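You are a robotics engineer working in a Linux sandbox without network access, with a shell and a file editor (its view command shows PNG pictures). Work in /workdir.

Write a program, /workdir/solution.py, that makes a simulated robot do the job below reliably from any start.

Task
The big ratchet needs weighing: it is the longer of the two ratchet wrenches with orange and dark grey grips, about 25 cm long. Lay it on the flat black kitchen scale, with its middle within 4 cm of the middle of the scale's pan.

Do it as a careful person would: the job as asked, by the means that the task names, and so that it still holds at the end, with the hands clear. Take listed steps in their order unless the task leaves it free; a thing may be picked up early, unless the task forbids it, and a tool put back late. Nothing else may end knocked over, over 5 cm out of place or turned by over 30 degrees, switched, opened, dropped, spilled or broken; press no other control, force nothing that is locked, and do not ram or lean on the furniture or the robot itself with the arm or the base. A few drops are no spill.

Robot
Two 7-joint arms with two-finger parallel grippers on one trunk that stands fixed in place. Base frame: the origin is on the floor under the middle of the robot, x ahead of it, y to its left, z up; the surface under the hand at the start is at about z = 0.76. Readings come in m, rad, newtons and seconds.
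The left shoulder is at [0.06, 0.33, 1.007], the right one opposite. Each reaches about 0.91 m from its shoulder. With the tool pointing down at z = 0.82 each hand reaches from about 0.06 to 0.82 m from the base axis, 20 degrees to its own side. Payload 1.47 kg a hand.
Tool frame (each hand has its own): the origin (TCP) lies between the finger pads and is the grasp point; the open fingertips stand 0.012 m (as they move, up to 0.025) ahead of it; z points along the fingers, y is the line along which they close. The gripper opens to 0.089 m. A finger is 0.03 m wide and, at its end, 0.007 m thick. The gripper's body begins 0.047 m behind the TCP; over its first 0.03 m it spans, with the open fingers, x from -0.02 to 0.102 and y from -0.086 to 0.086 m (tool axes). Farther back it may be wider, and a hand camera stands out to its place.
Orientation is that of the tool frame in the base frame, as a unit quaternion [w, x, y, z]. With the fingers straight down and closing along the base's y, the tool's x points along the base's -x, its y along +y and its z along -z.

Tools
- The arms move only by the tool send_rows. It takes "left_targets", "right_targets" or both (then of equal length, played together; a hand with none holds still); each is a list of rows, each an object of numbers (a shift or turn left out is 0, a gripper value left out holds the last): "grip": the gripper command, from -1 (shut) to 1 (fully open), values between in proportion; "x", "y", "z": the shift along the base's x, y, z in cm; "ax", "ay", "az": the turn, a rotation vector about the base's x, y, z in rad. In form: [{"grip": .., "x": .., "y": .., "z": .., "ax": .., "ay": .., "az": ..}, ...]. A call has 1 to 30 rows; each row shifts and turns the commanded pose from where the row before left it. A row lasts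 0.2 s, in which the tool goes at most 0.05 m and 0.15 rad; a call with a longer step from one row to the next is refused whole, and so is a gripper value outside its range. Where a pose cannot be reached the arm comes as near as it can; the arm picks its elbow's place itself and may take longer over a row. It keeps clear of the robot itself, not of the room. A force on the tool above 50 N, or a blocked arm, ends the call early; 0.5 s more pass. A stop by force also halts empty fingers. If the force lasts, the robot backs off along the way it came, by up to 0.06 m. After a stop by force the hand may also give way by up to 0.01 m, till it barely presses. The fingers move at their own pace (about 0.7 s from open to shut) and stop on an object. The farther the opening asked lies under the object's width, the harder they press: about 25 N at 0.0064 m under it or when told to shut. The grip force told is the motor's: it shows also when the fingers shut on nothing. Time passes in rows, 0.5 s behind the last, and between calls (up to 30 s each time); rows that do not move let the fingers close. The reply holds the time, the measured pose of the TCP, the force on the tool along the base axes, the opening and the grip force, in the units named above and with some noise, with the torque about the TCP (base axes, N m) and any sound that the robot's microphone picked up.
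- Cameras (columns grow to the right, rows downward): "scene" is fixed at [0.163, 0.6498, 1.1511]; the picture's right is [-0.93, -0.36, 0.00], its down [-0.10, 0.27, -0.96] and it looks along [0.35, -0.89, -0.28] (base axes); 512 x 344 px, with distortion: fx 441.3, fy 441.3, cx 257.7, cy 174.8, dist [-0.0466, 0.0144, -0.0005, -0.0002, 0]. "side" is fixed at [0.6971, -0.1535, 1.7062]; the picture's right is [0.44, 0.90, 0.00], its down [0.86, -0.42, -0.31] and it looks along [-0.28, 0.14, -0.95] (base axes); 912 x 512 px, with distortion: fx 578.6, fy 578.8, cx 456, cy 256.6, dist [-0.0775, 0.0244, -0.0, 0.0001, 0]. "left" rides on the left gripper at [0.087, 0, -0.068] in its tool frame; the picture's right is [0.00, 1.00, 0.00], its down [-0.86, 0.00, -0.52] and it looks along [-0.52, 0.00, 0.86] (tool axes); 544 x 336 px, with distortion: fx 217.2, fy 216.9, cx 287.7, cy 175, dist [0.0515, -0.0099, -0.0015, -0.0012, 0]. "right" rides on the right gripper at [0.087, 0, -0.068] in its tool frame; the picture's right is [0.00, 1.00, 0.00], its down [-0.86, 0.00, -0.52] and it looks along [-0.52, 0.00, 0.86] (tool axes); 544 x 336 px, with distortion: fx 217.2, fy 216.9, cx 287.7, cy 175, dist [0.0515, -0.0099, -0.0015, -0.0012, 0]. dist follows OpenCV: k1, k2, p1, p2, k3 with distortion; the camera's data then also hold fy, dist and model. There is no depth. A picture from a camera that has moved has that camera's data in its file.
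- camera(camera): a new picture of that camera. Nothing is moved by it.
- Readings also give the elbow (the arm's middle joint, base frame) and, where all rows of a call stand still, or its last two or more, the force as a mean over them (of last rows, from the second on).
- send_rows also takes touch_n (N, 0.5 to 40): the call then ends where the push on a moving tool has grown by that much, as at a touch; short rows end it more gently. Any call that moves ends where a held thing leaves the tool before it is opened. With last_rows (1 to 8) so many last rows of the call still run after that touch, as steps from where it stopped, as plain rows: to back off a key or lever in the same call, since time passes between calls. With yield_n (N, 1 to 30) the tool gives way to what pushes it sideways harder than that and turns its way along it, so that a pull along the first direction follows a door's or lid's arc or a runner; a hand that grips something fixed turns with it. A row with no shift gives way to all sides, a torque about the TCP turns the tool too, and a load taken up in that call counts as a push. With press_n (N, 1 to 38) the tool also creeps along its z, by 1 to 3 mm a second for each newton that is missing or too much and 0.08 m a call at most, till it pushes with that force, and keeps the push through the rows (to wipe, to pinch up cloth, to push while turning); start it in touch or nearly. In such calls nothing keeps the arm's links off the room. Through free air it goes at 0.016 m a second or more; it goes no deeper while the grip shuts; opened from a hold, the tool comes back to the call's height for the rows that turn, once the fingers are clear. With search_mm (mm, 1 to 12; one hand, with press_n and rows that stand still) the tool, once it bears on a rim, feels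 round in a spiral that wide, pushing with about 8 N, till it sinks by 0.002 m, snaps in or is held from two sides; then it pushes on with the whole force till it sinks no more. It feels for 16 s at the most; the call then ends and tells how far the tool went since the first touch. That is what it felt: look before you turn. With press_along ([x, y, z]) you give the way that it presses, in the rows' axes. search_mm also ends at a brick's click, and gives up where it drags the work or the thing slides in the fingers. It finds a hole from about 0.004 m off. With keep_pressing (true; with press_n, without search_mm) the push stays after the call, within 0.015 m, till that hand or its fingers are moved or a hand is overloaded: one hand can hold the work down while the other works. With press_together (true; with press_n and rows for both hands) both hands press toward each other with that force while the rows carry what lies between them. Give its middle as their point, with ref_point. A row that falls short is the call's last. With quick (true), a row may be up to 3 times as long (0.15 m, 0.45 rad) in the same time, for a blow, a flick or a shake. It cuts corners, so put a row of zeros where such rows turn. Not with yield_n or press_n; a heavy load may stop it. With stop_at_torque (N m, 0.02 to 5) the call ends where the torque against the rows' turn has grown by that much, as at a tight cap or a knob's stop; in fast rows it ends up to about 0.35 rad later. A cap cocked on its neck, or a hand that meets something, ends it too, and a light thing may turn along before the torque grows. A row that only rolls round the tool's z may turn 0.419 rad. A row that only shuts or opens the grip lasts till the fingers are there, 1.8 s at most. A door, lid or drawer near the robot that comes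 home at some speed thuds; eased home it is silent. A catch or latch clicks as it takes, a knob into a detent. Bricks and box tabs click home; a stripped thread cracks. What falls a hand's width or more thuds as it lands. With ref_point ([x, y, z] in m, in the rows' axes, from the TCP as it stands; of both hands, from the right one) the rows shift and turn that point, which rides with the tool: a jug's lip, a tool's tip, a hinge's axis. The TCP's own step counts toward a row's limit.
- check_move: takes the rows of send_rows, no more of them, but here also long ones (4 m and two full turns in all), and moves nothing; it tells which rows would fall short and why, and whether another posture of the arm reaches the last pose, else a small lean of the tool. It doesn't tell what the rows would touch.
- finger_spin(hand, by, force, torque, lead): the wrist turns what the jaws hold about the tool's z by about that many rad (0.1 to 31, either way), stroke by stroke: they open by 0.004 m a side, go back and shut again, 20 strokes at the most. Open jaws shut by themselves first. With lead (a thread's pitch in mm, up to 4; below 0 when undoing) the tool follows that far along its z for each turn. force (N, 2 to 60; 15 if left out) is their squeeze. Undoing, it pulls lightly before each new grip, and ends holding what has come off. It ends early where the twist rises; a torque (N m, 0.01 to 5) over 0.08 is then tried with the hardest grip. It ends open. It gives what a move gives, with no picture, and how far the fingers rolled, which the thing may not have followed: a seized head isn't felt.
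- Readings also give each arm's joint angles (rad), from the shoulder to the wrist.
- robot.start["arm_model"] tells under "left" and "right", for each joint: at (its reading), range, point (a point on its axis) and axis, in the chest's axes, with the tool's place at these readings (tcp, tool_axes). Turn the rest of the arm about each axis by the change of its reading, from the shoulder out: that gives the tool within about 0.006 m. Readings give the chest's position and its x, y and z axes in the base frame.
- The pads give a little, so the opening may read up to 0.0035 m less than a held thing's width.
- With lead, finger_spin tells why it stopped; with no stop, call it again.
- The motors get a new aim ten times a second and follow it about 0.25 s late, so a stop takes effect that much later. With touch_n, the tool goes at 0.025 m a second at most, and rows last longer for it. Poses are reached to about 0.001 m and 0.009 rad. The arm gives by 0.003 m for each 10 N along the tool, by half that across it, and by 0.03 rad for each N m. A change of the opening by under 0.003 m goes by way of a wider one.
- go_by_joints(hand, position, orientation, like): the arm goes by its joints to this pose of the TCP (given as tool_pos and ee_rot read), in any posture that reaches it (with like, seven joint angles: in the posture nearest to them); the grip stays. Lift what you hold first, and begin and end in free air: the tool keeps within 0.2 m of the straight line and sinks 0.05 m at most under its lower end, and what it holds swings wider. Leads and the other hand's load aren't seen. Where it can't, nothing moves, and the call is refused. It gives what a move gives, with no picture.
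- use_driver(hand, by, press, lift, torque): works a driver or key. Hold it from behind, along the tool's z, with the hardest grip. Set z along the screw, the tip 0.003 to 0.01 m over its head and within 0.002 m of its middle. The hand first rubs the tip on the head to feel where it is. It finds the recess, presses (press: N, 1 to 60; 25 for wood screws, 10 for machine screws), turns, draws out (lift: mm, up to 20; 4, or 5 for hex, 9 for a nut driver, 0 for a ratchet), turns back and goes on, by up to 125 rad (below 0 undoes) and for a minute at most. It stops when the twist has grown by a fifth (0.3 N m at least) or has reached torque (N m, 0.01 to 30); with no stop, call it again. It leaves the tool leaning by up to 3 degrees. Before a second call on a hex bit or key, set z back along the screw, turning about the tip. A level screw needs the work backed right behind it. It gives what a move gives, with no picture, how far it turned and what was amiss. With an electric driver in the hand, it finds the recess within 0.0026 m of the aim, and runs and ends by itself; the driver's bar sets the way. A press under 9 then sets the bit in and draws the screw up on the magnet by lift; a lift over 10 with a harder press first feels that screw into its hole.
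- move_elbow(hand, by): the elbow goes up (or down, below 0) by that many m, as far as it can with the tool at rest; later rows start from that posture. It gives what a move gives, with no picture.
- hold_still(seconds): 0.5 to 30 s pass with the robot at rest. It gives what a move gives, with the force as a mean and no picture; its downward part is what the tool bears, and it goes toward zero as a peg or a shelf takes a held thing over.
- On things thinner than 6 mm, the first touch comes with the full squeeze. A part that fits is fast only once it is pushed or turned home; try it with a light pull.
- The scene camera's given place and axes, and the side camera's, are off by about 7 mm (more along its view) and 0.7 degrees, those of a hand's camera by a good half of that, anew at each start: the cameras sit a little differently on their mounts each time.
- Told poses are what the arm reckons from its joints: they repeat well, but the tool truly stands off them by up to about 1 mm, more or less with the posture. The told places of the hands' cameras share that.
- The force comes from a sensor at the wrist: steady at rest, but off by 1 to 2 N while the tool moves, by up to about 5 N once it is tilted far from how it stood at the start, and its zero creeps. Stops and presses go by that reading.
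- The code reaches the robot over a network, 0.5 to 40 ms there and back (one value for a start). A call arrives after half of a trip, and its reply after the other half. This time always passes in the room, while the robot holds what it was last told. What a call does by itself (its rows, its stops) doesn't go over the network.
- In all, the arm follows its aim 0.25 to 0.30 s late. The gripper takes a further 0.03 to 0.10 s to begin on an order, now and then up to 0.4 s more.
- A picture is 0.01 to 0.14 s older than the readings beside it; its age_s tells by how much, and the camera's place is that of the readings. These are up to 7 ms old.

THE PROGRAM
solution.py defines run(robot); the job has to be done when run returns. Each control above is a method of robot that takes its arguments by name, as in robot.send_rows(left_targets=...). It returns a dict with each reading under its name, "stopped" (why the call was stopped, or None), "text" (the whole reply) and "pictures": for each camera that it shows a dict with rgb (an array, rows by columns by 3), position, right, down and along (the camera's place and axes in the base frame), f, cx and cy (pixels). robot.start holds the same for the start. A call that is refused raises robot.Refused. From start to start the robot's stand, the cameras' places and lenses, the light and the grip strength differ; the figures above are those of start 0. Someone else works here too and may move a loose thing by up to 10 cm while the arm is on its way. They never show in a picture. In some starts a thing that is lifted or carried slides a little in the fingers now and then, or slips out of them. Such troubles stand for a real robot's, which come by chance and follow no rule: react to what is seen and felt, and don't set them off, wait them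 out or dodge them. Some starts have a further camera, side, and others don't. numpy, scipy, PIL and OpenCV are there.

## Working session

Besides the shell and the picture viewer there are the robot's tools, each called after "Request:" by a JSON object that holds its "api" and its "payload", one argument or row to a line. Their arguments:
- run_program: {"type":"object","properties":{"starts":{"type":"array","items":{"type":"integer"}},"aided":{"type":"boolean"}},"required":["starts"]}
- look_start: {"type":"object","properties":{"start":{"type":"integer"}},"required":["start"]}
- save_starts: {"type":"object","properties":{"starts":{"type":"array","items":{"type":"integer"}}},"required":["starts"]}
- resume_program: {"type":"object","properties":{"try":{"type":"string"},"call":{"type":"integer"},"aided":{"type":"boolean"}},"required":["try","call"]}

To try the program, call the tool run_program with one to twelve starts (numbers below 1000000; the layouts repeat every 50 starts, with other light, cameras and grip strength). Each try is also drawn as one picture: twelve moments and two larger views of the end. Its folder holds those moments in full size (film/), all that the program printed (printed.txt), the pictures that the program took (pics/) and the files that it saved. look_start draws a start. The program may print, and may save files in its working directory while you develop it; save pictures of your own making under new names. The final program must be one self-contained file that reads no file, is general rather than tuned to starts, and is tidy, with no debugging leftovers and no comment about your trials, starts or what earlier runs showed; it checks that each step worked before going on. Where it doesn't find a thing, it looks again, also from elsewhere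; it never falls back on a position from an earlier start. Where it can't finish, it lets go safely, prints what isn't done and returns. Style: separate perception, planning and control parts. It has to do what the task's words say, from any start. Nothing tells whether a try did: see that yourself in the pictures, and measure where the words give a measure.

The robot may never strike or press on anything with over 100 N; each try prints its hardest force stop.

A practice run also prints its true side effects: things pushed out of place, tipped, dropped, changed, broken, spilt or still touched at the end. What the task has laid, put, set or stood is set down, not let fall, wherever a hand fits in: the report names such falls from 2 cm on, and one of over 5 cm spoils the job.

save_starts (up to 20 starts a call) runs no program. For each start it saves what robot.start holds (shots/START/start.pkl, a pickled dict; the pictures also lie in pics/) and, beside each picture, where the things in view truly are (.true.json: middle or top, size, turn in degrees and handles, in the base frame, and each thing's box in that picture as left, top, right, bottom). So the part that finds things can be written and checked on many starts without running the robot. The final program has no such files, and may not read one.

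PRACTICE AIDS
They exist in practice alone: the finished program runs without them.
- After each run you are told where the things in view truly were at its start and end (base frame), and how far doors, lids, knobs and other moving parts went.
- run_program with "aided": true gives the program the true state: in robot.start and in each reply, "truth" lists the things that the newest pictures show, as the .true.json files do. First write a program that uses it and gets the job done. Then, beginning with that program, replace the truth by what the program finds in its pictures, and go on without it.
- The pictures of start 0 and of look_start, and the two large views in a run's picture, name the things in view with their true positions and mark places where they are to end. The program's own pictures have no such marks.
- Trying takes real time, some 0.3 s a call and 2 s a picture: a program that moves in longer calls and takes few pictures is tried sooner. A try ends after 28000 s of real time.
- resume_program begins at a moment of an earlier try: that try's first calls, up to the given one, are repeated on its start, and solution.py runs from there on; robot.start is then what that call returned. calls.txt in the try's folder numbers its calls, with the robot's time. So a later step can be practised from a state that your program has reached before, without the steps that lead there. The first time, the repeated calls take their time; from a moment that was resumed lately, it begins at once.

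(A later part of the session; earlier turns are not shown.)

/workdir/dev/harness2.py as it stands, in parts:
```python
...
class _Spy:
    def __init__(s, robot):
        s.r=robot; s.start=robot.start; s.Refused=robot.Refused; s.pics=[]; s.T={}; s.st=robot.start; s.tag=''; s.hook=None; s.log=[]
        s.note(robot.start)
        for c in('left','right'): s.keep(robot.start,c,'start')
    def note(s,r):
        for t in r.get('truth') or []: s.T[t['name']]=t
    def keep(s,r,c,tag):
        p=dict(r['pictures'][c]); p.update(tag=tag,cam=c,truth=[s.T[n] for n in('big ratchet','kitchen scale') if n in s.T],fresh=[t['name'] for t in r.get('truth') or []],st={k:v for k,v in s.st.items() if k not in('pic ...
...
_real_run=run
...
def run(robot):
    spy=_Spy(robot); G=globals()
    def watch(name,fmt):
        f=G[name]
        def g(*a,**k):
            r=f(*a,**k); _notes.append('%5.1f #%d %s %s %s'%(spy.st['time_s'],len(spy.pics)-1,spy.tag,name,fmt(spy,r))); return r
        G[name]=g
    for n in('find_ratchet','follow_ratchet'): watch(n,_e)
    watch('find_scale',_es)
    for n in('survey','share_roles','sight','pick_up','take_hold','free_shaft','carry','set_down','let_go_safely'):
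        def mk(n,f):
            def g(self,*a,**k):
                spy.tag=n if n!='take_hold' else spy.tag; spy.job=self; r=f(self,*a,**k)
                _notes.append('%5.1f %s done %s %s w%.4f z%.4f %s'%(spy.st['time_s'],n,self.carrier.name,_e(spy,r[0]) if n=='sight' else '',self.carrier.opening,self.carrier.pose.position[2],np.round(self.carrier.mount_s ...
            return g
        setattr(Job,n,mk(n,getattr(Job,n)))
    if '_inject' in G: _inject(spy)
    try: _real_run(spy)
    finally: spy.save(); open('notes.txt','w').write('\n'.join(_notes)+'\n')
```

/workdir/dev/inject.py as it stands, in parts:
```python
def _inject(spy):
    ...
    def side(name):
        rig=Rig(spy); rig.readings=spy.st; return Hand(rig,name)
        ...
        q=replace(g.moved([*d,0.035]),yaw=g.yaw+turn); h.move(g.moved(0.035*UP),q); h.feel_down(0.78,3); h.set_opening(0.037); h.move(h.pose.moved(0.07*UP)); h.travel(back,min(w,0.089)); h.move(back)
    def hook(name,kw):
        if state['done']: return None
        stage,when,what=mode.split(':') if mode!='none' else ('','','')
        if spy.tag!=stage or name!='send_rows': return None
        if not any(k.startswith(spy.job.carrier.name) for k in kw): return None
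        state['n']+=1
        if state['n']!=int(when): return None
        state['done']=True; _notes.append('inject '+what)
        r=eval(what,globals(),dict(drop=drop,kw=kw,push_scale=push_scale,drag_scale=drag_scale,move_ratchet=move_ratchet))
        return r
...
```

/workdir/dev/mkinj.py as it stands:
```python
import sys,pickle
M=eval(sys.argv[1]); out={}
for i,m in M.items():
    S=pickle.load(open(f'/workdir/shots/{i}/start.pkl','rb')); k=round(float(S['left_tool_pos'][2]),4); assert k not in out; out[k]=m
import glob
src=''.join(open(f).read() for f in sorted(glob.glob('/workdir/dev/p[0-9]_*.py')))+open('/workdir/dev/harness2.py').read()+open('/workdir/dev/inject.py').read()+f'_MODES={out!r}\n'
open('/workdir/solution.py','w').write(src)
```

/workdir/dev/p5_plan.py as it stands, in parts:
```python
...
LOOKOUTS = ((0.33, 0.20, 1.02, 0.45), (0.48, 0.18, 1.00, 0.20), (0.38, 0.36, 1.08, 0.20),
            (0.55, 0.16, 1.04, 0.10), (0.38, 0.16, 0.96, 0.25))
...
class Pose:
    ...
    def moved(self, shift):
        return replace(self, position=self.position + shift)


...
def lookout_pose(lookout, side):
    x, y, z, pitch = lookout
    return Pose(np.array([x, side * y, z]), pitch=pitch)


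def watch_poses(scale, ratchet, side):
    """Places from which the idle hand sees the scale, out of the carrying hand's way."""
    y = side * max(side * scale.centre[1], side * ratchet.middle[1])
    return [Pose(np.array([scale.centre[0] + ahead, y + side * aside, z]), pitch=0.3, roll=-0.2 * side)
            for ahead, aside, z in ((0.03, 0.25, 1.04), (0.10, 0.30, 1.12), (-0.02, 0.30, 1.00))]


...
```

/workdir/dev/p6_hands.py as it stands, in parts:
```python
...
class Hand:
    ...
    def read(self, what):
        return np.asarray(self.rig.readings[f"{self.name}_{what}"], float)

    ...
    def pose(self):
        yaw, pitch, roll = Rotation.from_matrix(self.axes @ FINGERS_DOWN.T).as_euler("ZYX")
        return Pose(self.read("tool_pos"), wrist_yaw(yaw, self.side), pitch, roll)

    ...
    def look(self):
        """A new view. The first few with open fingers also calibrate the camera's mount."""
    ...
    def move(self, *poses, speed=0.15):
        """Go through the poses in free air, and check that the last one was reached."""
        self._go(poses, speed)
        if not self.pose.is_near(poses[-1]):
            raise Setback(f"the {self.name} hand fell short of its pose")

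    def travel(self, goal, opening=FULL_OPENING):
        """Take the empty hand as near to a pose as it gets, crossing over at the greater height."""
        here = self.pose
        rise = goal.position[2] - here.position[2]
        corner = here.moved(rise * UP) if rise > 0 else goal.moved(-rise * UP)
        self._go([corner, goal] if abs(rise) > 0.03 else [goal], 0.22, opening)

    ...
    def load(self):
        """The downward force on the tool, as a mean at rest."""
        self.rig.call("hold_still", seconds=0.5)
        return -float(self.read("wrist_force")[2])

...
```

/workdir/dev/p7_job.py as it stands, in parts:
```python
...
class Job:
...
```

```bash
cd /workdir/dev; python - <<'E'
def sub(f,a,b):
    s=open(f).read(); assert s.count(a)==1,(f,a,s.count(a)); open(f,'w').write(s.replace(a,b))
sub('harness2.py',"        for t in r.get('truth') or []: s.T[t['name']]=t\n","        for t in r.get('truth') or []: s.T[t['name']]=t; s.T0.setdefault(t['name'],t)\n")
sub('harness2.py',"s.pics=[]; s.T={};","s.pics=[]; s.T={}; s.T0={};")
sub('harness2.py',"    try: _real_run(spy)\n","""    try:
        _real_run(spy)
        if spy.T:
            h=spy.job.hands[0]; spy.tag='end'; h.rig.readings=spy.st; h.travel(lookout_pose(LOOKOUTS[3],1)); h.look()
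            for n in('small ratchet','spinner handle','bit case lid','bit case','star bit socket','kitchen scale','sheet of squared paper'):
                if n in spy.T:
                    a,b=spy.T0[n],spy.T[n]; d=np.array(b['centre'])-a['centre']
                    if abs(d).max()>0.0025 or abs(b['yaw']-a['yaw'])>2: print('moved',n,np.round(d*1e3),b['yaw']-a['yaw'])
""")
sub('inject.py',"    def hook(name,kw):","""    def nudge(d):
        h=side(spy.job.carrier.name); h.move(h.pose.moved([*d,0.]))
    if mode=='right':
        def share(self,scale,ratchet):
            self.watcher,self.carrier=self.hands; self.watcher.travel(watch_poses(scale,ratchet,1)[0])
        Job.share_roles=share; mode='none'
    def hook(name,kw):""")
sub('inject.py',"dict(drop=drop,","dict(nudge=nudge,drop=drop,")
E
python mkinj.py "{23:'set_down:1:nudge((0.0,0.07))',24:'set_down:1:nudge((0.0,-0.07))',26:'right',27:'sight:1:push_scale((0.0,0.10))',28:'carry:1:drop(kw,0.33)',29:'carry:2:drop(kw,0.45)'}"
```

```text
(no output)
```

Request:
{"api": "run_program", "payload": {
  "starts": [23,24,26,27,28,29],
  "aided": true
}}

```text
start 23: the program crashed; ended at 226 s after 151 calls; force stops 0; side effects: none; picture: runs/013_start23/film.png
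truly, at the start (base frame, m): big ratchet middle [0.663, 0.106, 0.778], turned 177.0 degrees; kitchen scale pan top [0.388, -0.11, 0.778], turned -90.0 degrees; bit case catch middle [0.606, -0.155, 0.785], turned to -0.0 degrees (shut 0.0, open 25.0); spinner handle middle [0.585, 0.206, 0.772], turned 100.0 degrees; cover bolt middle [0.75, -0.286, 0.818], turned -90.0 degrees; long spline bit middle [0.568, 0.028, 0.774], turned -102.0 degrees; cover bolt middle [0.75, -0.334, 0.818], turned -90.0 degrees; long spline bit middle [0.583, 0.025, 0.774], turned -102.0 degrees; bit case lid middle [0.632, -0.098, 0.772], turned to 180.0 degrees (shut 0.0, open 180.0); pressure screw middle [0.741, -0.31, 0.792], turned to 0.0 degrees (shut 0.0, open 720.0); long hex bit middle [0.598, 0.023, 0.774], turned -102.0 degrees; test pump middle [0.745, -0.47, 0.941], slid to -0.0 (shut 0.0, open 0.055); worn sealing ring middle [0.592, 0.272, 0.769], turned -90.0 degrees; small ratchet middle [0.649, 0.154, 0.771], turned -164.0 degrees; reducer cover middle [0.596, 0.271, 0.766], turned -90.0 degrees; long hex bit middle [0.614, 0.019, 0.774], turned -102.0 degrees
truly, at the end (base frame, m): big ratchet middle [0.372, -0.097, 0.796], turned 140.0 degrees; kitchen scale pan top [0.388, -0.11, 0.778], turned -90.0 degrees; spinner handle middle [0.585, 0.206, 0.772], turned 100.0 degrees; small ratchet middle [0.649, 0.154, 0.771], turned -164.0 degrees; worn sealing ring middle [0.592, 0.272, 0.769], turned -90.0 degrees; long spline bit middle [0.568, 0.028, 0.774], turned -102.0 degrees; long spline bit middle [0.583, 0.025, 0.774], turned -102.0 degrees; large socket middle [0.435, -0.187, 0.797], turned 140.0 degrees; reducer cover middle [0.596, 0.271, 0.766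], turned -90.0 degrees; small ratchet reverse lever middle [0.689, 0.174, 0.774], turned to 25.0 degrees (shut -25.0, open 25.0); long hex bit middle [0.598, 0.023, 0.774], turned -102.0 degrees; small socket middle [0.667, 0.219, 0.766], turned 100.0 degrees; long hex bit middle [0.614, 0.019, 0.774], turned -102.0 degrees; small ratchet release button middle [0.704, 0.177, 0.775], slid to -0.0 (shut 0.0, open 0.003); star bit socket middle [0.712, 0.149, 0.769], turned -164.0 degrees; long star bit middle [0.651, 0.011, 0.774], turned -102.0 degrees
truly, parts that move: bit case catch turns from 0 (shut) to 25 (open) degrees: -0 at the start, -0 to -0 on the way, -0 at the end; bit case lid turns from 0 (shut) to 180 (open) degrees: 180 at the start, 180 to 180 on the way, 180 at the end; pressure screw turns from 0 (shut) to 720 (open) degrees: 0 at the start, 0 to 0 on the way, 0 at the end; test pump slides from 0 (shut) to 55 (open) mm: -0 at the start, -0 to -0 on the way, -0 at the end; filter plug turns from 0 (shut) to 720 (open) degrees: 0 at the start, 0 to 0 on the way, 0 at the end; vent valve turns from 0 (shut) to 90 (open) degrees: 0 at the start, 0 to 0 on the way, 0 at the end; kitchen scale tare button slides from 0 (shut) to 2 (open) mm: -0 at the start, -0 to -0 on the way, -0 at the end; small ratchet reverse lever turns from -25 (shut) to 25 (open) degrees: 25 at the start, 25 to 25 on the way, 25 at the end
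mode set_down:1:nudge((0.0,0.07))
Setback: the ratchet does not lie well on the scale.
Setback: the shaft was hemmed in, so the ratchet had to be drawn back first.
Done: the big ratchet lies on the scale, 2.0 cm from the middle of the pan.
Traceback (most recent call last):
  File "solution.py", line 1097, in run
    if abs(d).max()>0.0025 or abs(b['yaw']-a['yaw'])>2: print('moved',n,np.round(d*1e3),b['yaw']-a['yaw'])
                                  ~^^^^^^^
KeyError: 'yaw'

start 24: the program crashed; ended at 131 s after 93 calls; force stops 0; side effects: none; picture: runs/013_start24/film.png
truly, at the start (base frame, m): big ratchet middle [0.663, 0.056, 0.778], turned 177.0 degrees; kitchen scale pan top [0.388, -0.16, 0.778], turned -90.0 degrees; spinner handle middle [0.585, 0.156, 0.772], turned 100.0 degrees; worn sealing ring middle [0.592, 0.222, 0.769], turned -90.0 degrees; reducer cover middle [0.596, 0.221, 0.766], turned -90.0 degrees; bit case catch middle [0.606, -0.205, 0.785], turned to -0.0 degrees (shut 0.0, open 25.0); reducer body middle [0.597, 0.312, 0.783], turned -90.0 degrees; small ratchet middle [0.649, 0.104, 0.771], turned -164.0 degrees; small socket middle [0.667, 0.169, 0.766], turned 100.0 degrees; kitchen scale middle [0.37, -0.16, 0.769], turned -90.0 degrees; sheet of squared paper middle [0.652, 0.266, 0.76], its own corners [[0.549, 0.431, 0.76], [0.549, 0.101, 0.76], [0.755, 0.101, 0.76], [0.755, 0.431, 0.76]], 100% lying open; small ratchet reverse lever middle [0.689, 0.124, 0.774], turned to 25.0 degrees (shut -25.0, open 25.0); small ratchet release button middle [0.704, 0.127, 0.775], slid to -0.0 (shut 0.0, open 0.003); valve housing middle [0.707, 0.265, 0.793], turned -90.0 degrees; bit case lid middle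 [0.632, -0.148, 0.772], turned to 180.0 degrees (shut 0.0, open 180.0); kitchen scale tare button middle [0.284, -0.215, 0.779], slid to -0.0 (shut 0.0, open 0.002)
truly, at the end (base frame, m): big ratchet middle [0.37, -0.149, 0.796], turned 139.0 degrees; kitchen scale pan top [0.388, -0.16, 0.778], turned -90.0 degrees; kitchen scale tare button middle [0.284, -0.215, 0.779], slid to -0.0 (shut 0.0, open 0.002); big ratchet reverse lever middle [0.44, -0.191, 0.8], turned to 25.0 degrees (shut -25.0, open 25.0); big ratchet drive middle [0.44, -0.229, 0.796], turned to 0.6 degrees (shut 0.0, open 360.0); large socket middle [0.432, -0.239, 0.793], turned 139.0 degrees; big ratchet release button middle [0.457, -0.209, 0.801], slid to -0.0 (shut 0.0, open 0.003); kitchen scale middle [0.37, -0.16, 0.769], turned -90.0 degrees; spinner handle middle [0.585, 0.156, 0.772], turned 100.0 degrees; worn sealing ring middle [0.592, 0.222, 0.769], turned -90.0 degrees; reducer cover middle [0.596, 0.221, 0.766], turned -90.0 degrees; small ratchet middle [0.649, 0.104, 0.771], turned -164.0 degrees; small socket middle [0.667, 0.169, 0.766], turned 100.0 degrees; small ratchet reverse lever middle [0.689, 0.124, 0.774], turned to 25.0 degrees (shut -25.0, open 25.0); small ratchet release button middle [0.704, 0.127, 0.775], slid to -0.0 (shut 0.0, open 0.003); reducer body middle [0.597, 0.312, 0.783], turned -90.0 degrees
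truly, parts that move: bit case catch turns from 0 (shut) to 25 (open) degrees: -0 at the start, -0 to -0 on the way, -0 at the end; small ratchet reverse lever turns from -25 (shut) to 25 (open) degrees: 25 at the start, 25 to 25 on the way, 25 at the end; small ratchet release button slides from 0 (shut) to 3 (open) mm: -0 at the start, -0 to -0 on the way, -0 at the end; bit case lid turns from 0 (shut) to 180 (open) degrees: 180 at the start, 180 to 180 on the way, 180 at the end; kitchen scale tare button slides from 0 (shut) to 2 (open) mm: -0 at the start, -0 to -0 on the way, -0 at the end; pressure screw turns from 0 (shut) to 720 (open) degrees: 0 at the start, 0 to 0 on the way, 0 at the end; big ratchet reverse lever turns from -25 (shut) to 25 (open) degrees: 25 at the start, 25 to 25 on the way, 25 at the end; small ratchet drive turns from 0 (shut) to 360 (open) degrees: 0 at the start, 0 to 0 on the way, 0 at the end
mode set_down:1:nudge((0.0,-0.07))
Setback: the ratchet does not lie well on the scale.
Done: the big ratchet lies on the scale, 1.9 cm from the middle of the pan.
Traceback (most recent call last):
  File "solution.py", line 1097, in run
    if abs(d).max()>0.0025 or abs(b['yaw']-a['yaw'])>2: print('moved',n,np.round(d*1e3),b['yaw']-a['yaw'])
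                                  ~^^^^^^^
KeyError: 'yaw'

start 26: the program crashed; ended at 0 s after 1 calls; force stops 0; side effects: none; picture: runs/013_start26/film.png
truly, at the start (base frame, m): big ratchet middle [0.663, 0.106, 0.778], turned 177.0 degrees; kitchen scale pan top [0.388, -0.11, 0.778], turned -90.0 degrees; spinner handle middle [0.585, 0.206, 0.772], turned 100.0 degrees; kitchen scale middle [0.37, -0.11, 0.769], turned -90.0 degrees; kitchen scale tare button middle [0.284, -0.165, 0.779], slid to -0.0 (shut 0.0, open 0.002); long spline bit middle [0.568, 0.028, 0.774], turned -102.0 degrees; worn sealing ring middle [0.592, 0.272, 0.769], turned -90.0 degrees; long spline bit middle [0.583, 0.025, 0.774], turned -102.0 degrees; reducer cover middle [0.596, 0.271, 0.766], turned -90.0 degrees; small ratchet middle [0.649, 0.154, 0.771], turned -164.0 degrees; long hex bit middle [0.598, 0.023, 0.774], turned -102.0 degrees; long hex bit middle [0.614, 0.019, 0.774], turned -102.0 degrees; small socket middle [0.667, 0.219, 0.766], turned 100.0 degrees; reducer body middle [0.597, 0.362, 0.783], turned -90.0 degrees; long star bit middle [0.651, 0.011, 0.774], turned -102.0 degrees; bit case catch middle [0.606, -0.155, 0.785], turned to -0.0 degrees (shut 0.0, open 25.0)
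truly, at the end (base frame, m): big ratchet middle [0.663, 0.106, 0.778], turned 177.0 degrees; kitchen scale pan top [0.388, -0.11, 0.778], turned -90.0 degrees; spinner handle middle [0.585, 0.206, 0.772], turned 100.0 degrees; kitchen scale middle [0.37, -0.11, 0.769], turned -90.0 degrees; kitchen scale tare button middle [0.284, -0.165, 0.779], slid to -0.0 (shut 0.0, open 0.002); long spline bit middle [0.568, 0.028, 0.774], turned -102.0 degrees; worn sealing ring middle [0.592, 0.272, 0.769], turned -90.0 degrees; long spline bit middle [0.583, 0.025, 0.774], turned -102.0 degrees; reducer cover middle [0.596, 0.271, 0.766], turned -90.0 degrees; small ratchet middle [0.649, 0.154, 0.771], turned -164.0 degrees; long hex bit middle [0.598, 0.023, 0.774], turned -102.0 degrees; long hex bit middle [0.614, 0.019, 0.774], turned -102.0 degrees; small socket middle [0.667, 0.219, 0.766], turned 100.0 degrees; reducer body middle [0.597, 0.362, 0.783], turned -90.0 degrees; long star bit middle [0.651, 0.011, 0.774], turned -102.0 degrees; bit case catch middle [0.606, -0.155, 0.785], turned to -0.0 degrees (shut 0.0, open 25.0)
truly, parts that move: kitchen scale tare button slides from 0 (shut) to 2 (open) mm: -0 at the start, -0 to -0 on the way, -0 at the end; bit case catch turns from 0 (shut) to 25 (open) degrees: -0 at the start, -0 to -0 on the way, -0 at the end
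mode right
Traceback (most recent call last):
  File "solution.py", line 1091, in run
    _real_run(spy)
    ~~~~~~~~~^^^^^
  File "solution.py", line 1031, in run
    off_middle = job.attempt()
  File "solution.py", line 843, in attempt
    hand.settle_posture(lookout_pose(LOOKOUTS[0], hand.side))
    ~~~~~~~~~~~~~~~~~~~^^^^^^^^^^^^^^^^^^^^^^^^^^^^^^^^^^^^^^
  File "solution.py", line 815, in settle_posture
    self.travel(replace(here, position=clear))
    ~~~~~~~~~~~^^^^^^^^^^^^^^^^^^^^^^^^^^^^^^^
  File "solution.py", line 791, in travel
    self._go([corner, goal] if abs(rise) > 0.03 else [goal], 0.22, opening)
    ~~~~~~~~^^^^^^^^^^^^^^^^^^^^^^^^^^^^^^^^^^^^^^^^^^^^^^^^^^^^^^^^^^^^^^^
  File "solution.py", line 776, in _go
    stopped = self._send(rows + SETTLING_ROWS)
  File "solution.py", line 767, in _send
    stopped = self.rig.call("send_rows", **batch, **options)["stopped"]
              ~~~~~~~~~~~~~^^^^^^^^^^^^^^^^^^^^^^^^^^^^^^^^^
  File "solution.py", line 708, in call
    reply = getattr(self.robot, control)(**arguments)
  File "solution.py", line 1053, in f
    r=s.hook(name,kw) if s.hook else None
      ~~~~~~^^^^^^^^^
  File "solution.py", line 1133, in hook
    if not any(k.startswith(spy.job.carrier.name) for k in kw): return None
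           ~~~^^^^^^^^^^^^^^^^^^^^^^^^^^^^^^^^^^^^^^^^^^^^^^^^
  File "solution.py", line 1133, in <genexpr>
    if not any(k.startswith(spy.job.carrier.name) for k in kw): return None
                            ^^^^^^^^^^^^^^^
AttributeError: 'function' object has no attribute 'carrier'

start 27: the program crashed; ended at 88 s after 56 calls; force stops 0; side effects: scale was pushed out of place; picture: runs/013_start27/film.png
truly, at the start (base frame, m): big ratchet middle [0.663, 0.156, 0.778], turned 177.0 degrees; kitchen scale pan top [0.388, -0.06, 0.778], turned -90.0 degrees; kitchen scale middle [0.37, -0.06, 0.769], turned -90.0 degrees; bit case catch middle [0.606, -0.105, 0.785], turned to -0.0 degrees (shut 0.0, open 25.0); kitchen scale tare button middle [0.284, -0.115, 0.779], slid to -0.0 (shut 0.0, open 0.002); bit case lid middle [0.632, -0.048, 0.772], turned to 180.0 degrees (shut 0.0, open 180.0); spinner handle middle [0.585, 0.256, 0.772], turned 100.0 degrees; long spline bit middle [0.568, 0.078, 0.774], turned -102.0 degrees; long spline bit middle [0.583, 0.075, 0.774], turned -102.0 degrees; long hex bit middle [0.598, 0.073, 0.774], turned -102.0 degrees; long hex bit middle [0.614, 0.069, 0.774], turned -102.0 degrees; worn sealing ring middle [0.592, 0.322, 0.769], turned -90.0 degrees; long star bit middle [0.651, 0.061, 0.774], turned -102.0 degrees; reducer cover middle [0.596, 0.321, 0.766], turned -90.0 degrees; short hex bit middle [0.681, 0.031, 0.774], turned -102.0 degrees; cover bolt middle [0.75, -0.236, 0.818], turned -90.0 degrees
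truly, at the end (base frame, m): big ratchet middle [0.372, 0.052, 0.796], turned 140.0 degrees; kitchen scale pan top [0.388, 0.042, 0.778], turned -90.0 degrees; long spline bit middle [0.568, 0.078, 0.774], turned -102.0 degrees; long spline bit middle [0.583, 0.075, 0.774], turned -102.0 degrees; spinner handle middle [0.585, 0.256, 0.772], turned 100.0 degrees; long hex bit middle [0.598, 0.073, 0.774], turned -102.0 degrees; long hex bit middle [0.614, 0.069, 0.774], turned -102.0 degrees; small ratchet middle [0.649, 0.204, 0.771], turned -164.0 degrees; long star bit middle [0.651, 0.061, 0.774], turned -102.0 degrees; big ratchet reverse lever middle [0.442, 0.009, 0.8], turned to 25.0 degrees (shut -25.0, open 25.0); large socket middle [0.434, -0.039, 0.793], turned 140.0 degrees; big ratchet release button middle [0.46, -0.008, 0.801], slid to -0.0 (shut 0.0, open 0.003); small ratchet reverse lever middle [0.689, 0.224, 0.774], turned to 25.0 degrees (shut -25.0, open 25.0); long star bit middle [0.668, 0.058, 0.774], turned -102.0 degrees; bit case middle [0.657, 0.066, 0.77], turned -102.0 degrees; short hex bit middle [0.694, 0.075, 0.774], turned -102.0 degrees
truly, parts that move: bit case catch turns from 0 (shut) to 25 (open) degrees: -0 at the start, -0 to -0 on the way, -0 at the end; kitchen scale tare button slides from 0 (shut) to 2 (open) mm: -0 at the start, -0 to -0 on the way, -0 at the end; bit case lid turns from 0 (shut) to 180 (open) degrees: 180 at the start, 180 to 180 on the way, 180 at the end; small ratchet reverse lever turns from -25 (shut) to 25 (open) degrees: 25 at the start, 25 to 25 on the way, 25 at the end; small ratchet release button slides from 0 (shut) to 3 (open) mm: -0 at the start, -0 to -0 on the way, -0 at the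 end; big ratchet reverse lever turns from -25 (shut) to 25 (open) degrees: 25 at the start, 25 to 25 on the way, 25 at the end; small ratchet drive turns from 0 (shut) to 360 (open) degrees: 0 at the start, 0 to 0 on the way, 0 at the end; big ratchet release button slides from 0 (shut) to 3 (open) mm: -0 at the start, -0 to -0 on the way, -0 at the end
mode sight:1:push_scale((0.0,0.10))
Done: the big ratchet lies on the scale, 1.6 cm from the middle of the pan.
Traceback (most recent call last):
  File "solution.py", line 1097, in run
    if abs(d).max()>0.0025 or abs(b['yaw']-a['yaw'])>2: print('moved',n,np.round(d*1e3),b['yaw']-a['yaw'])
                                  ~^^^^^^^
KeyError: 'yaw'

start 28: the program crashed; ended at 137 s after 91 calls; force stops 0; side effects: none; picture: runs/013_start28/film.png
truly, at the start (base frame, m): big ratchet middle [0.663, 0.106, 0.778], turned 177.0 degrees; kitchen scale pan top [0.388, -0.11, 0.778], turned -90.0 degrees; spinner handle middle [0.585, 0.206, 0.772], turned 100.0 degrees; kitchen scale middle [0.37, -0.11, 0.769], turned -90.0 degrees; long spline bit middle [0.568, 0.028, 0.774], turned -102.0 degrees; kitchen scale tare button middle [0.284, -0.165, 0.779], slid to -0.0 (shut 0.0, open 0.002); long spline bit middle [0.583, 0.025, 0.774], turned -102.0 degrees; worn sealing ring middle [0.592, 0.272, 0.769], turned -90.0 degrees; long hex bit middle [0.598, 0.023, 0.774], turned -102.0 degrees; reducer cover middle [0.596, 0.271, 0.766], turned -90.0 degrees; small ratchet middle [0.649, 0.154, 0.771], turned -164.0 degrees; long hex bit middle [0.614, 0.019, 0.774], turned -102.0 degrees; bit case catch middle [0.606, -0.155, 0.785], turned to -0.0 degrees (shut 0.0, open 25.0);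 small socket middle [0.667, 0.219, 0.766], turned 100.0 degrees; small ratchet reverse lever middle [0.689, 0.174, 0.774], turned to 25.0 degrees (shut -25.0, open 25.0); long star bit middle [0.651, 0.011, 0.774], turned -102.0 degrees
truly, at the end (base frame, m): big ratchet middle [0.371, -0.099, 0.796], turned 140.0 degrees; kitchen scale pan top [0.388, -0.11, 0.778], turned -90.0 degrees; spinner handle middle [0.585, 0.206, 0.772], turned 100.0 degrees; small ratchet middle [0.651, 0.166, 0.772], turned -171.0 degrees; large socket middle [0.438, -0.183, 0.819], turned 140.0 degrees; worn sealing ring middle [0.592, 0.272, 0.769], turned -90.0 degrees; long spline bit middle [0.568, 0.028, 0.774], turned -102.0 degrees; big ratchet drive middle [0.445, -0.176, 0.81], turned to 0.5 degrees (shut 0.0, open 360.0); long spline bit middle [0.583, 0.025, 0.774], turned -102.0 degrees; reducer cover middle [0.596, 0.271, 0.766], turned -90.0 degrees; long hex bit middle [0.598, 0.022, 0.774], turned -102.0 degrees; small ratchet reverse lever middle [0.693, 0.181, 0.774], turned to 25.0 degrees (shut -25.0, open 25.0); small socket middle [0.667, 0.219, 0.766], turned 100.0 degrees; long hex bit middle [0.614, 0.019, 0.774], turned -102.0 degrees; small ratchet release button middle [0.709, 0.182, 0.775], slid to -0.0 (shut 0.0, open 0.003); star bit socket middle [0.713, 0.153, 0.769], turned -171.0 degrees
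truly, parts that move: kitchen scale tare button slides from 0 (shut) to 2 (open) mm: -0 at the start, -0 to -0 on the way, -0 at the end; bit case catch turns from 0 (shut) to 25 (open) degrees: -0 at the start, -0 to -0 on the way, -0 at the end; small ratchet reverse lever turns from -25 (shut) to 25 (open) degrees: 25 at the start, 25 to 25 on the way, 25 at the end; bit case lid turns from 0 (shut) to 180 (open) degrees: 180 at the start, 180 to 180 on the way, 180 at the end; small ratchet release button slides from 0 (shut) to 3 (open) mm: -0 at the start, -0 to -0 on the way, -0 at the end; big ratchet reverse lever turns from -25 (shut) to 25 (open) degrees: 25 at the start, 25 to 25 on the way, 25 at the end; small ratchet drive turns from 0 (shut) to 360 (open) degrees: 0 at the start, 0 to 0 on the way, 0 at the end; big ratchet release button slides from 0 (shut) to 3 (open) mm: -0 at the start, -0 to -0 on the way, -0 at the end
mode carry:1:drop(kw,0.33)
Setback: the left hand was stopped (injected slip).
Done: the big ratchet lies on the scale, 1.8 cm from the middle of the pan.
moved small ratchet [ 2. 12.  1.] -7.0
Traceback (most recent call last):
  File "solution.py", line 1097, in run
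    if abs(d).max()>0.0025 or abs(b['yaw']-a['yaw'])>2: print('moved',n,np.round(d*1e3),b['yaw']-a['yaw'])
                                  ~^^^^^^^
KeyError: 'yaw'

start 29: the program crashed; ended at 116 s after 84 calls; force stops 0; side effects: none; picture: runs/013_start29/film.png
truly, at the start (base frame, m): big ratchet middle [0.663, 0.156, 0.778], turned 177.0 degrees; kitchen scale pan top [0.388, -0.06, 0.778], turned -90.0 degrees; spinner handle middle [0.585, 0.256, 0.772], turned 100.0 degrees; worn sealing ring middle [0.592, 0.322, 0.769], turned -90.0 degrees; reducer cover middle [0.596, 0.321, 0.766], turned -90.0 degrees; long spline bit middle [0.568, 0.078, 0.774], turned -102.0 degrees; small ratchet middle [0.649, 0.204, 0.771], turned -164.0 degrees; long spline bit middle [0.583, 0.075, 0.774], turned -102.0 degrees; reducer body middle [0.597, 0.412, 0.783], turned -90.0 degrees; kitchen scale middle [0.37, -0.06, 0.769], turned -90.0 degrees; long hex bit middle [0.598, 0.073, 0.774], turned -102.0 degrees; small socket middle [0.667, 0.269, 0.766], turned 100.0 degrees; kitchen scale tare button middle [0.284, -0.115, 0.779], slid to -0.0 (shut 0.0, open 0.002); long hex bit middle [0.614, 0.069, 0.774], turned -102.0 degrees; sheet of squared paper middle [0.652, 0.366, 0.76], its own corners [[0.549, 0.531, 0.76], [0.549, 0.201, 0.76], [0.755, 0.201, 0.76], [0.755, 0.531, 0.76]], 100% lying open; bit case catch middle [0.606, -0.105, 0.785], turned to -0.0 degrees (shut 0.0, open 25.0)
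truly, at the end (base frame, m): big ratchet middle [0.372, -0.046, 0.796], turned 140.0 degrees; kitchen scale pan top [0.388, -0.06, 0.778], turned -90.0 degrees; long spline bit middle [0.568, 0.078, 0.774], turned -102.0 degrees; long spline bit middle [0.583, 0.075, 0.774], turned -102.0 degrees; spinner handle middle [0.585, 0.256, 0.772], turned 100.0 degrees; long hex bit middle [0.598, 0.073, 0.774], turned -102.0 degrees; long hex bit middle [0.614, 0.069, 0.774], turned -102.0 degrees; small ratchet middle [0.649, 0.204, 0.771], turned -164.0 degrees; long star bit middle [0.651, 0.061, 0.774], turned -102.0 degrees; large socket middle [0.435, -0.136, 0.793], turned 140.0 degrees; long star bit middle [0.668, 0.058, 0.774], turned -102.0 degrees; bit case middle [0.657, 0.066, 0.77], turned -102.0 degrees; short hex bit middle [0.694, 0.075, 0.774], turned -102.0 degrees; small socket middle [0.667, 0.269, 0.766], turned 100.0 degrees; star bit socket middle [0.712, 0.199, 0.769], turned -164.0 degrees; blender box lid middle [0.865, 0.122, 1.051], turned to -0.0 degrees (shut 0.0, open 150.0)
truly, parts that move: kitchen scale tare button slides from 0 (shut) to 2 (open) mm: -0 at the start, -0 to -0 on the way, -0 at the end; bit case catch turns from 0 (shut) to 25 (open) degrees: -0 at the start, -0 to -0 on the way, -0 at the end; bit case lid turns from 0 (shut) to 180 (open) degrees: 180 at the start, 180 to 180 on the way, 180 at the end; big ratchet reverse lever turns from -25 (shut) to 25 (open) degrees: 25 at the start, 25 to 25 on the way, 25 at the end; small ratchet reverse lever turns from -25 (shut) to 25 (open) degrees: 25 at the start, 25 to 25 on the way, 25 at the end; small ratchet release button slides from 0 (shut) to 3 (open) mm: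 -0 at the start, -0 to -0 on the way, -0 at the end; small ratchet drive turns from 0 (shut) to 360 (open) degrees: 0 at the start, 0 to 0 on the way, 0 at the end; big ratchet release button slides from 0 (shut) to 3 (open) mm: -0 at the start, -0 to -0 on the way, -0 at the end
mode carry:2:drop(kw,0.45)
Setback: the left hand was stopped (injected slip).
Done: the big ratchet lies on the scale, 1.9 cm from the middle of the pan.
Traceback (most recent call last):
  File "solution.py", line 1097, in run
    if abs(d).max()>0.0025 or abs(b['yaw']-a['yaw'])>2: print('moved',n,np.round(d*1e3),b['yaw']-a['yaw'])
                                  ~^^^^^^^
KeyError: 'yaw'
```

```bash
cd /workdir; sed -i "s/,'kitchen scale','sheet of squared paper'):/,'kitchen scale'):/" dev/harness2.py; sed -i "s/        if spy.tag!=stage or name!='send_rows': return None/        if not stage or spy.tag!=stage or name!='send_rows': return None/" dev/inject.py
grep -v "survey find\|share_roles" runs/013_start23/notes.txt | sed -n '12,42p' | cut -c1-110; echo; grep -v "survey find\|share_roles" runs/013_start28/notes.txt | sed -n '9,40p' | cut -c1-110
python - <<'E'
import pickle,cv2,numpy as np
ims=[]
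for r in('013_start23','013_start28'):
    P=pickle.load(open(f'runs/{r}/explore.pkl','rb'))
    k=[i for i,p in enumerate(P) if p['tag']=='pick_up']; s=[i for i,p in enumerate(P) if p['tag']=='sight' and p['cam']=='left']; print(k,s)
    idx=(k[2]-1,k[2],s[-1]) if r.endswith('23') else (k[2]-1,k[-1],s[-1])
    ims.append(np.hstack([cv2.resize(np.ascontiguousarray(P[i]['rgb'][:,:,::-1]),(544,336)) for i in idx]))
    for i in idx: print(i,P[i]['truth'][0])
cv2.imwrite('dev/z.png',np.vstack(ims))
E
```

```text
 54.4 #14 carry follow_ratchet err s+3 l+1 z-2 h-0.0 p+2.2 m0.85
 54.4 #15 carry find_scale err x-0 y-1 h-0.1 m0.69
 54.4 carry done left  w0.0164 z0.8275 [-6.   2.6  3. ]
inject nudge((0.0,0.07))
 63.6 set_down done left  w0.0335 z0.8638 [-6.   2.6  3. ]
 67.4 #17 sight find_ratchet err s-3 l+3 z+1 h-0.7 p+1.2 m0.87
 67.4 #17 sight find_ratchet err s+2 l+3 z-7 h-0.2 p+2.0 m0.74
 67.4 sight done left err s-0 l+1 z-4 h-1.4 p+0.1 m0.64 w0.0887 z0.9158 [-6.   2.6  3. ]
 67.4 #18 sight find_scale err x-0 y+3 h-0.4 m0.72
 73.7 let_go_safely done left  w0.0887 z0.9599 [-6.   2.6  3. ]
 82.6 survey done left  w0.0887 z1.0203 [-6.   2.6  3. ]
 95.1 #24 sight find_ratchet err s-3 l+3 z+2 h-0.8 p+1.1 m0.87
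 95.1 #24 sight find_ratchet err s-1 l+2 z-1 h+1.0 p+1.6 m0.74
 95.1 sight done left err s-0 l+1 z-3 h-1.2 p+1.9 m0.69 w0.0887 z0.9075 [-6.   2.6  3. ]
100.5 #25 pick_up follow_ratchet err s+2 l+2 z-5 h+0.9 p+2.4 m0.89
108.5 take_hold done left  w0.0335 z0.8508 [-6.   2.6  3. ]
109.9 #26 pick_up follow_ratchet err s+2 l+2 z-5 h+0.5 p+2.7 m0.89
117.9 take_hold done left  w0.0236 z0.8506 [-6.   2.6  3. ]
119.4 #27 pick_up follow_ratchet err s+3 l+2 z-6 h+1.0 p+2.9 m0.88
127.3 take_hold done left  w0.0236 z0.8488 [-6.   2.6  3. ]
128.7 #28 pick_up follow_ratchet err s+2 l+1 z-6 h+0.8 p+2.7 m0.88
136.6 take_hold done left  w0.0236 z0.8506 [-6.   2.6  3. ]
138.3 #29 free_shaft follow_ratchet err s+3 l+1 z-5 h+1.3 p+3.6 m0.77
143.7 #30 free_shaft follow_ratchet err s+3 l+0 z-3 h-0.1 p+5.2 m0.61
145.5 take_hold done left  w0.0325 z0.7870 [-6.   2.6  3. ]
154.2 free_shaft done left  w0.0456 z0.8476 [-6.   2.6  3. ]
158.0 let_go_safely done left  w0.0887 z0.9600 [-6.   2.6  3. ]
167.1 survey done left  w0.0887 z1.0202 [-6.   2.6  3. ]
178.6 #36 sight find_ratchet err s-0 l+1 z-2 h-0.6 p+3.4 m0.87
178.6 #36 sight find_ratchet err s+1 l+2 z-3 h+1.5 p+3.4 m0.76
178.6 sight done left err s+0 l+1 z+0 h+0.3 p+6.9 m0.75 w0.0887 z0.9083 [-6.   2.6  3. ]

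 40.3 pick_up done left  w0.0163 z0.8259 [-1.1  3.4  2.6]
inject drop(kw,0.33)
 51.7 let_go_safely done left  w0.0890 z0.9600 [-1.1  3.4  2.6]
 71.8 survey done left  w0.0890 z0.9998 [-1.1  3.4  2.6]
 81.5 #19 sight find_ratchet err s+0 l-1 z+2 h-0.7 p+2.9 m0.88
 81.5 #19 sight find_ratchet err s+1 l-2 z+2 h-1.3 p+2.9 m0.86
 81.5 sight done left err s+2 l-2 z-0 h-1.1 p+2.8 m0.84 w0.0890 z0.9025 [-1.1  3.4  2.6]
 87.4 #20 pick_up follow_ratchet err s+1 l-0 z+3 h-0.6 p+2.3 m0.91
 95.4 take_hold done left  w0.0336 z0.8510 [-1.1  3.4  2.6]
 96.7 #21 pick_up follow_ratchet err s+1 l-0 z+3 h-0.7 p+2.3 m0.91
103.3 #22 pick_up follow_ratchet err s+0 l+0 z+3 h-0.8 p+2.4 m0.90
104.8 take_hold done left  w0.0163 z0.7977 [-1.1  3.4  2.6]
107.6 pick_up done left  w0.0163 z0.8347 [-1.1  3.4  2.6]
110.6 #23 carry follow_ratchet err s+1 l+1 z+1 h-0.6 p+2.6 m0.87
110.6 #24 carry find_scale err x-3 y-1 h-0.0 m0.70
115.9 #25 carry follow_ratchet err s+2 l+2 z+5 h+0.9 p+0.5 m0.88
115.9 #26 carry find_scale err x+0 y-2 h-1.2 m0.70
115.9 carry done left  w0.0163 z0.8347 [-1.1  3.4  2.6]
123.0 set_down done left  w0.0227 z0.8799 [-1.1  3.4  2.6]
126.8 #28 sight find_ratchet err s+2 l-2 z-3 h-1.4 p+1.9 m0.83
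126.8 #28 sight find_ratchet err s+1 l-1 z+0 h-1.2 p+1.2 m0.87
126.8 sight done left err s+1 l-1 z-0 h-1.3 p+1.7 m0.85 w0.0890 z0.9252 [-1.1  3.4  2.6]
126.8 #29 sight find_scale err x-2 y-0 h-0.9 m0.69
[10, 11, 25, 26, 27, 28, 37, 38] [8, 9, 16, 17, 23, 24, 35, 36, 45, 46]
24 {'name': 'big ratchet', 'centre': [0.372, -0.023, 0.786], 'size': [0.25, 0.039, 0.033], 'yaw': 142.0, 'tilt': 90, 'foot_top_z': [0.753, 0.82]}
25 {'name': 'big ratchet', 'centre': [0.372, -0.023, 0.786], 'size': [0.25, 0.039, 0.033], 'yaw': 142.0, 'tilt': 90, 'foot_top_z': [0.753, 0.82]}
46 {'name': 'big ratchet', 'centre': [0.372, -0.097, 0.796], 'size': [0.25, 0.039, 0.033], 'yaw': 140.0, 'tilt': 90, 'foot_top_z': [0.774, 0.817]}
[10, 11, 20, 21, 22] [8, 9, 18, 19, 27, 28]
19 {'name': 'big ratchet', 'centre': [0.611, 0.129, 0.778], 'size': [0.25, 0.039, 0.033], 'yaw': -179.0, 'tilt': 45, 'foot_top_z': [0.75, 0.806]}
22 {'name': 'big ratchet', 'centre': [0.611, 0.129, 0.778], 'size': [0.25, 0.039, 0.033], 'yaw': -179.0, 'tilt': 45, 'foot_top_z': [0.75, 0.806]}
28 {'name': 'big ratchet', 'centre': [0.371, -0.099, 0.796], 'size': [0.25, 0.039, 0.033], 'yaw': 140.0, 'tilt': 45, 'foot_top_z': [0.768, 0.824]}
```

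View /workdir/dev/z.png

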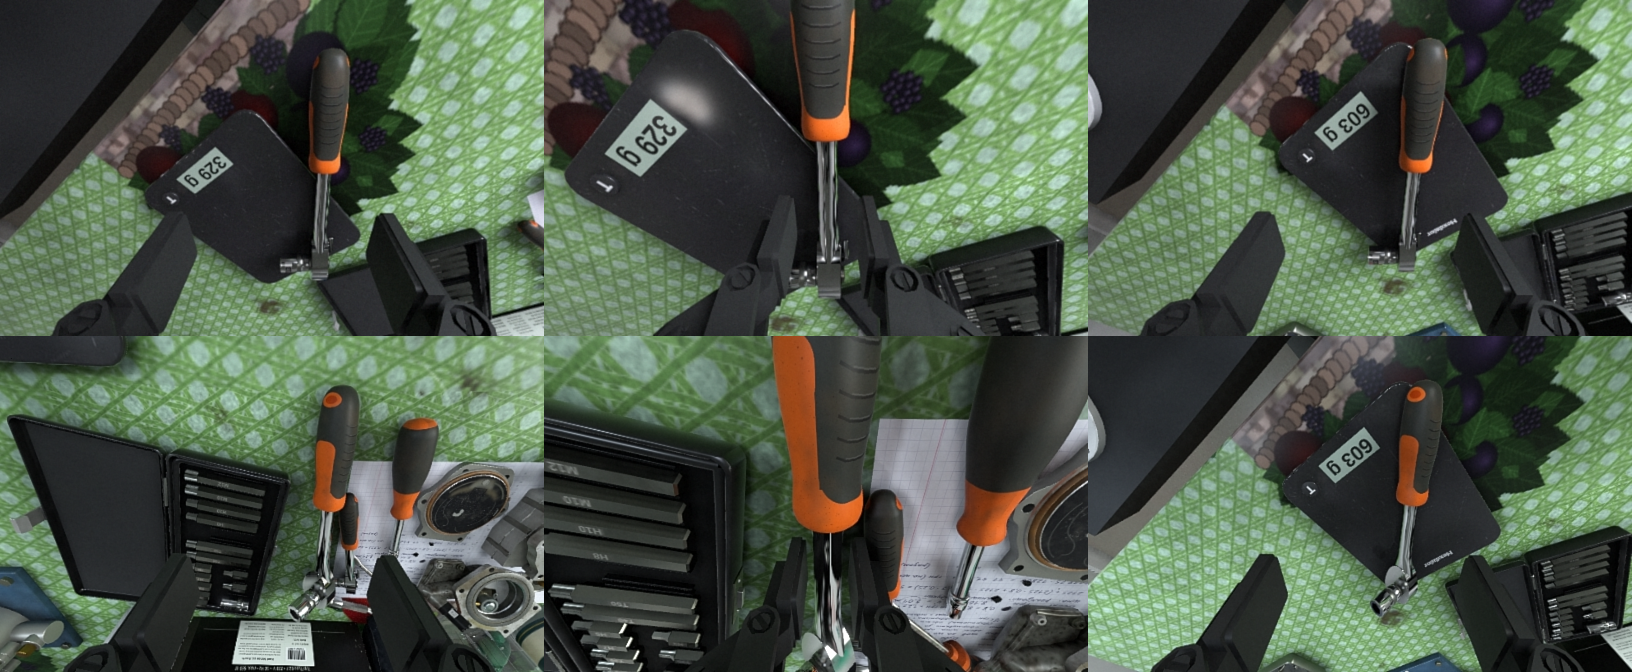

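```bash
cd /workdir/dev; grep "carry done\|pick_up done" ../runs/013_start24/notes.txt | cut -c1-60; python mkinj.py "{26:'right',30:'carry:1:drop(kw,0.4)',31:'carry:1:drop(kw,0.5)',32:'carry:2:drop(kw,0.65)',33:'pick_up:6:drop(kw,0.7)'}"
```

```text
 42.5 pick_up done left  w0.0163 z0.8275 [-0.8  0.   5.3]
 50.9 carry done left  w0.0160 z0.8274 [-0.8  0.   5.3]
105.9 pick_up done right  w0.0163 z0.8433 [ 5.6  3.  -2.2]
110.9 carry done right  w0.0163 z0.8433 [ 5.6  3.  -2.2]
```

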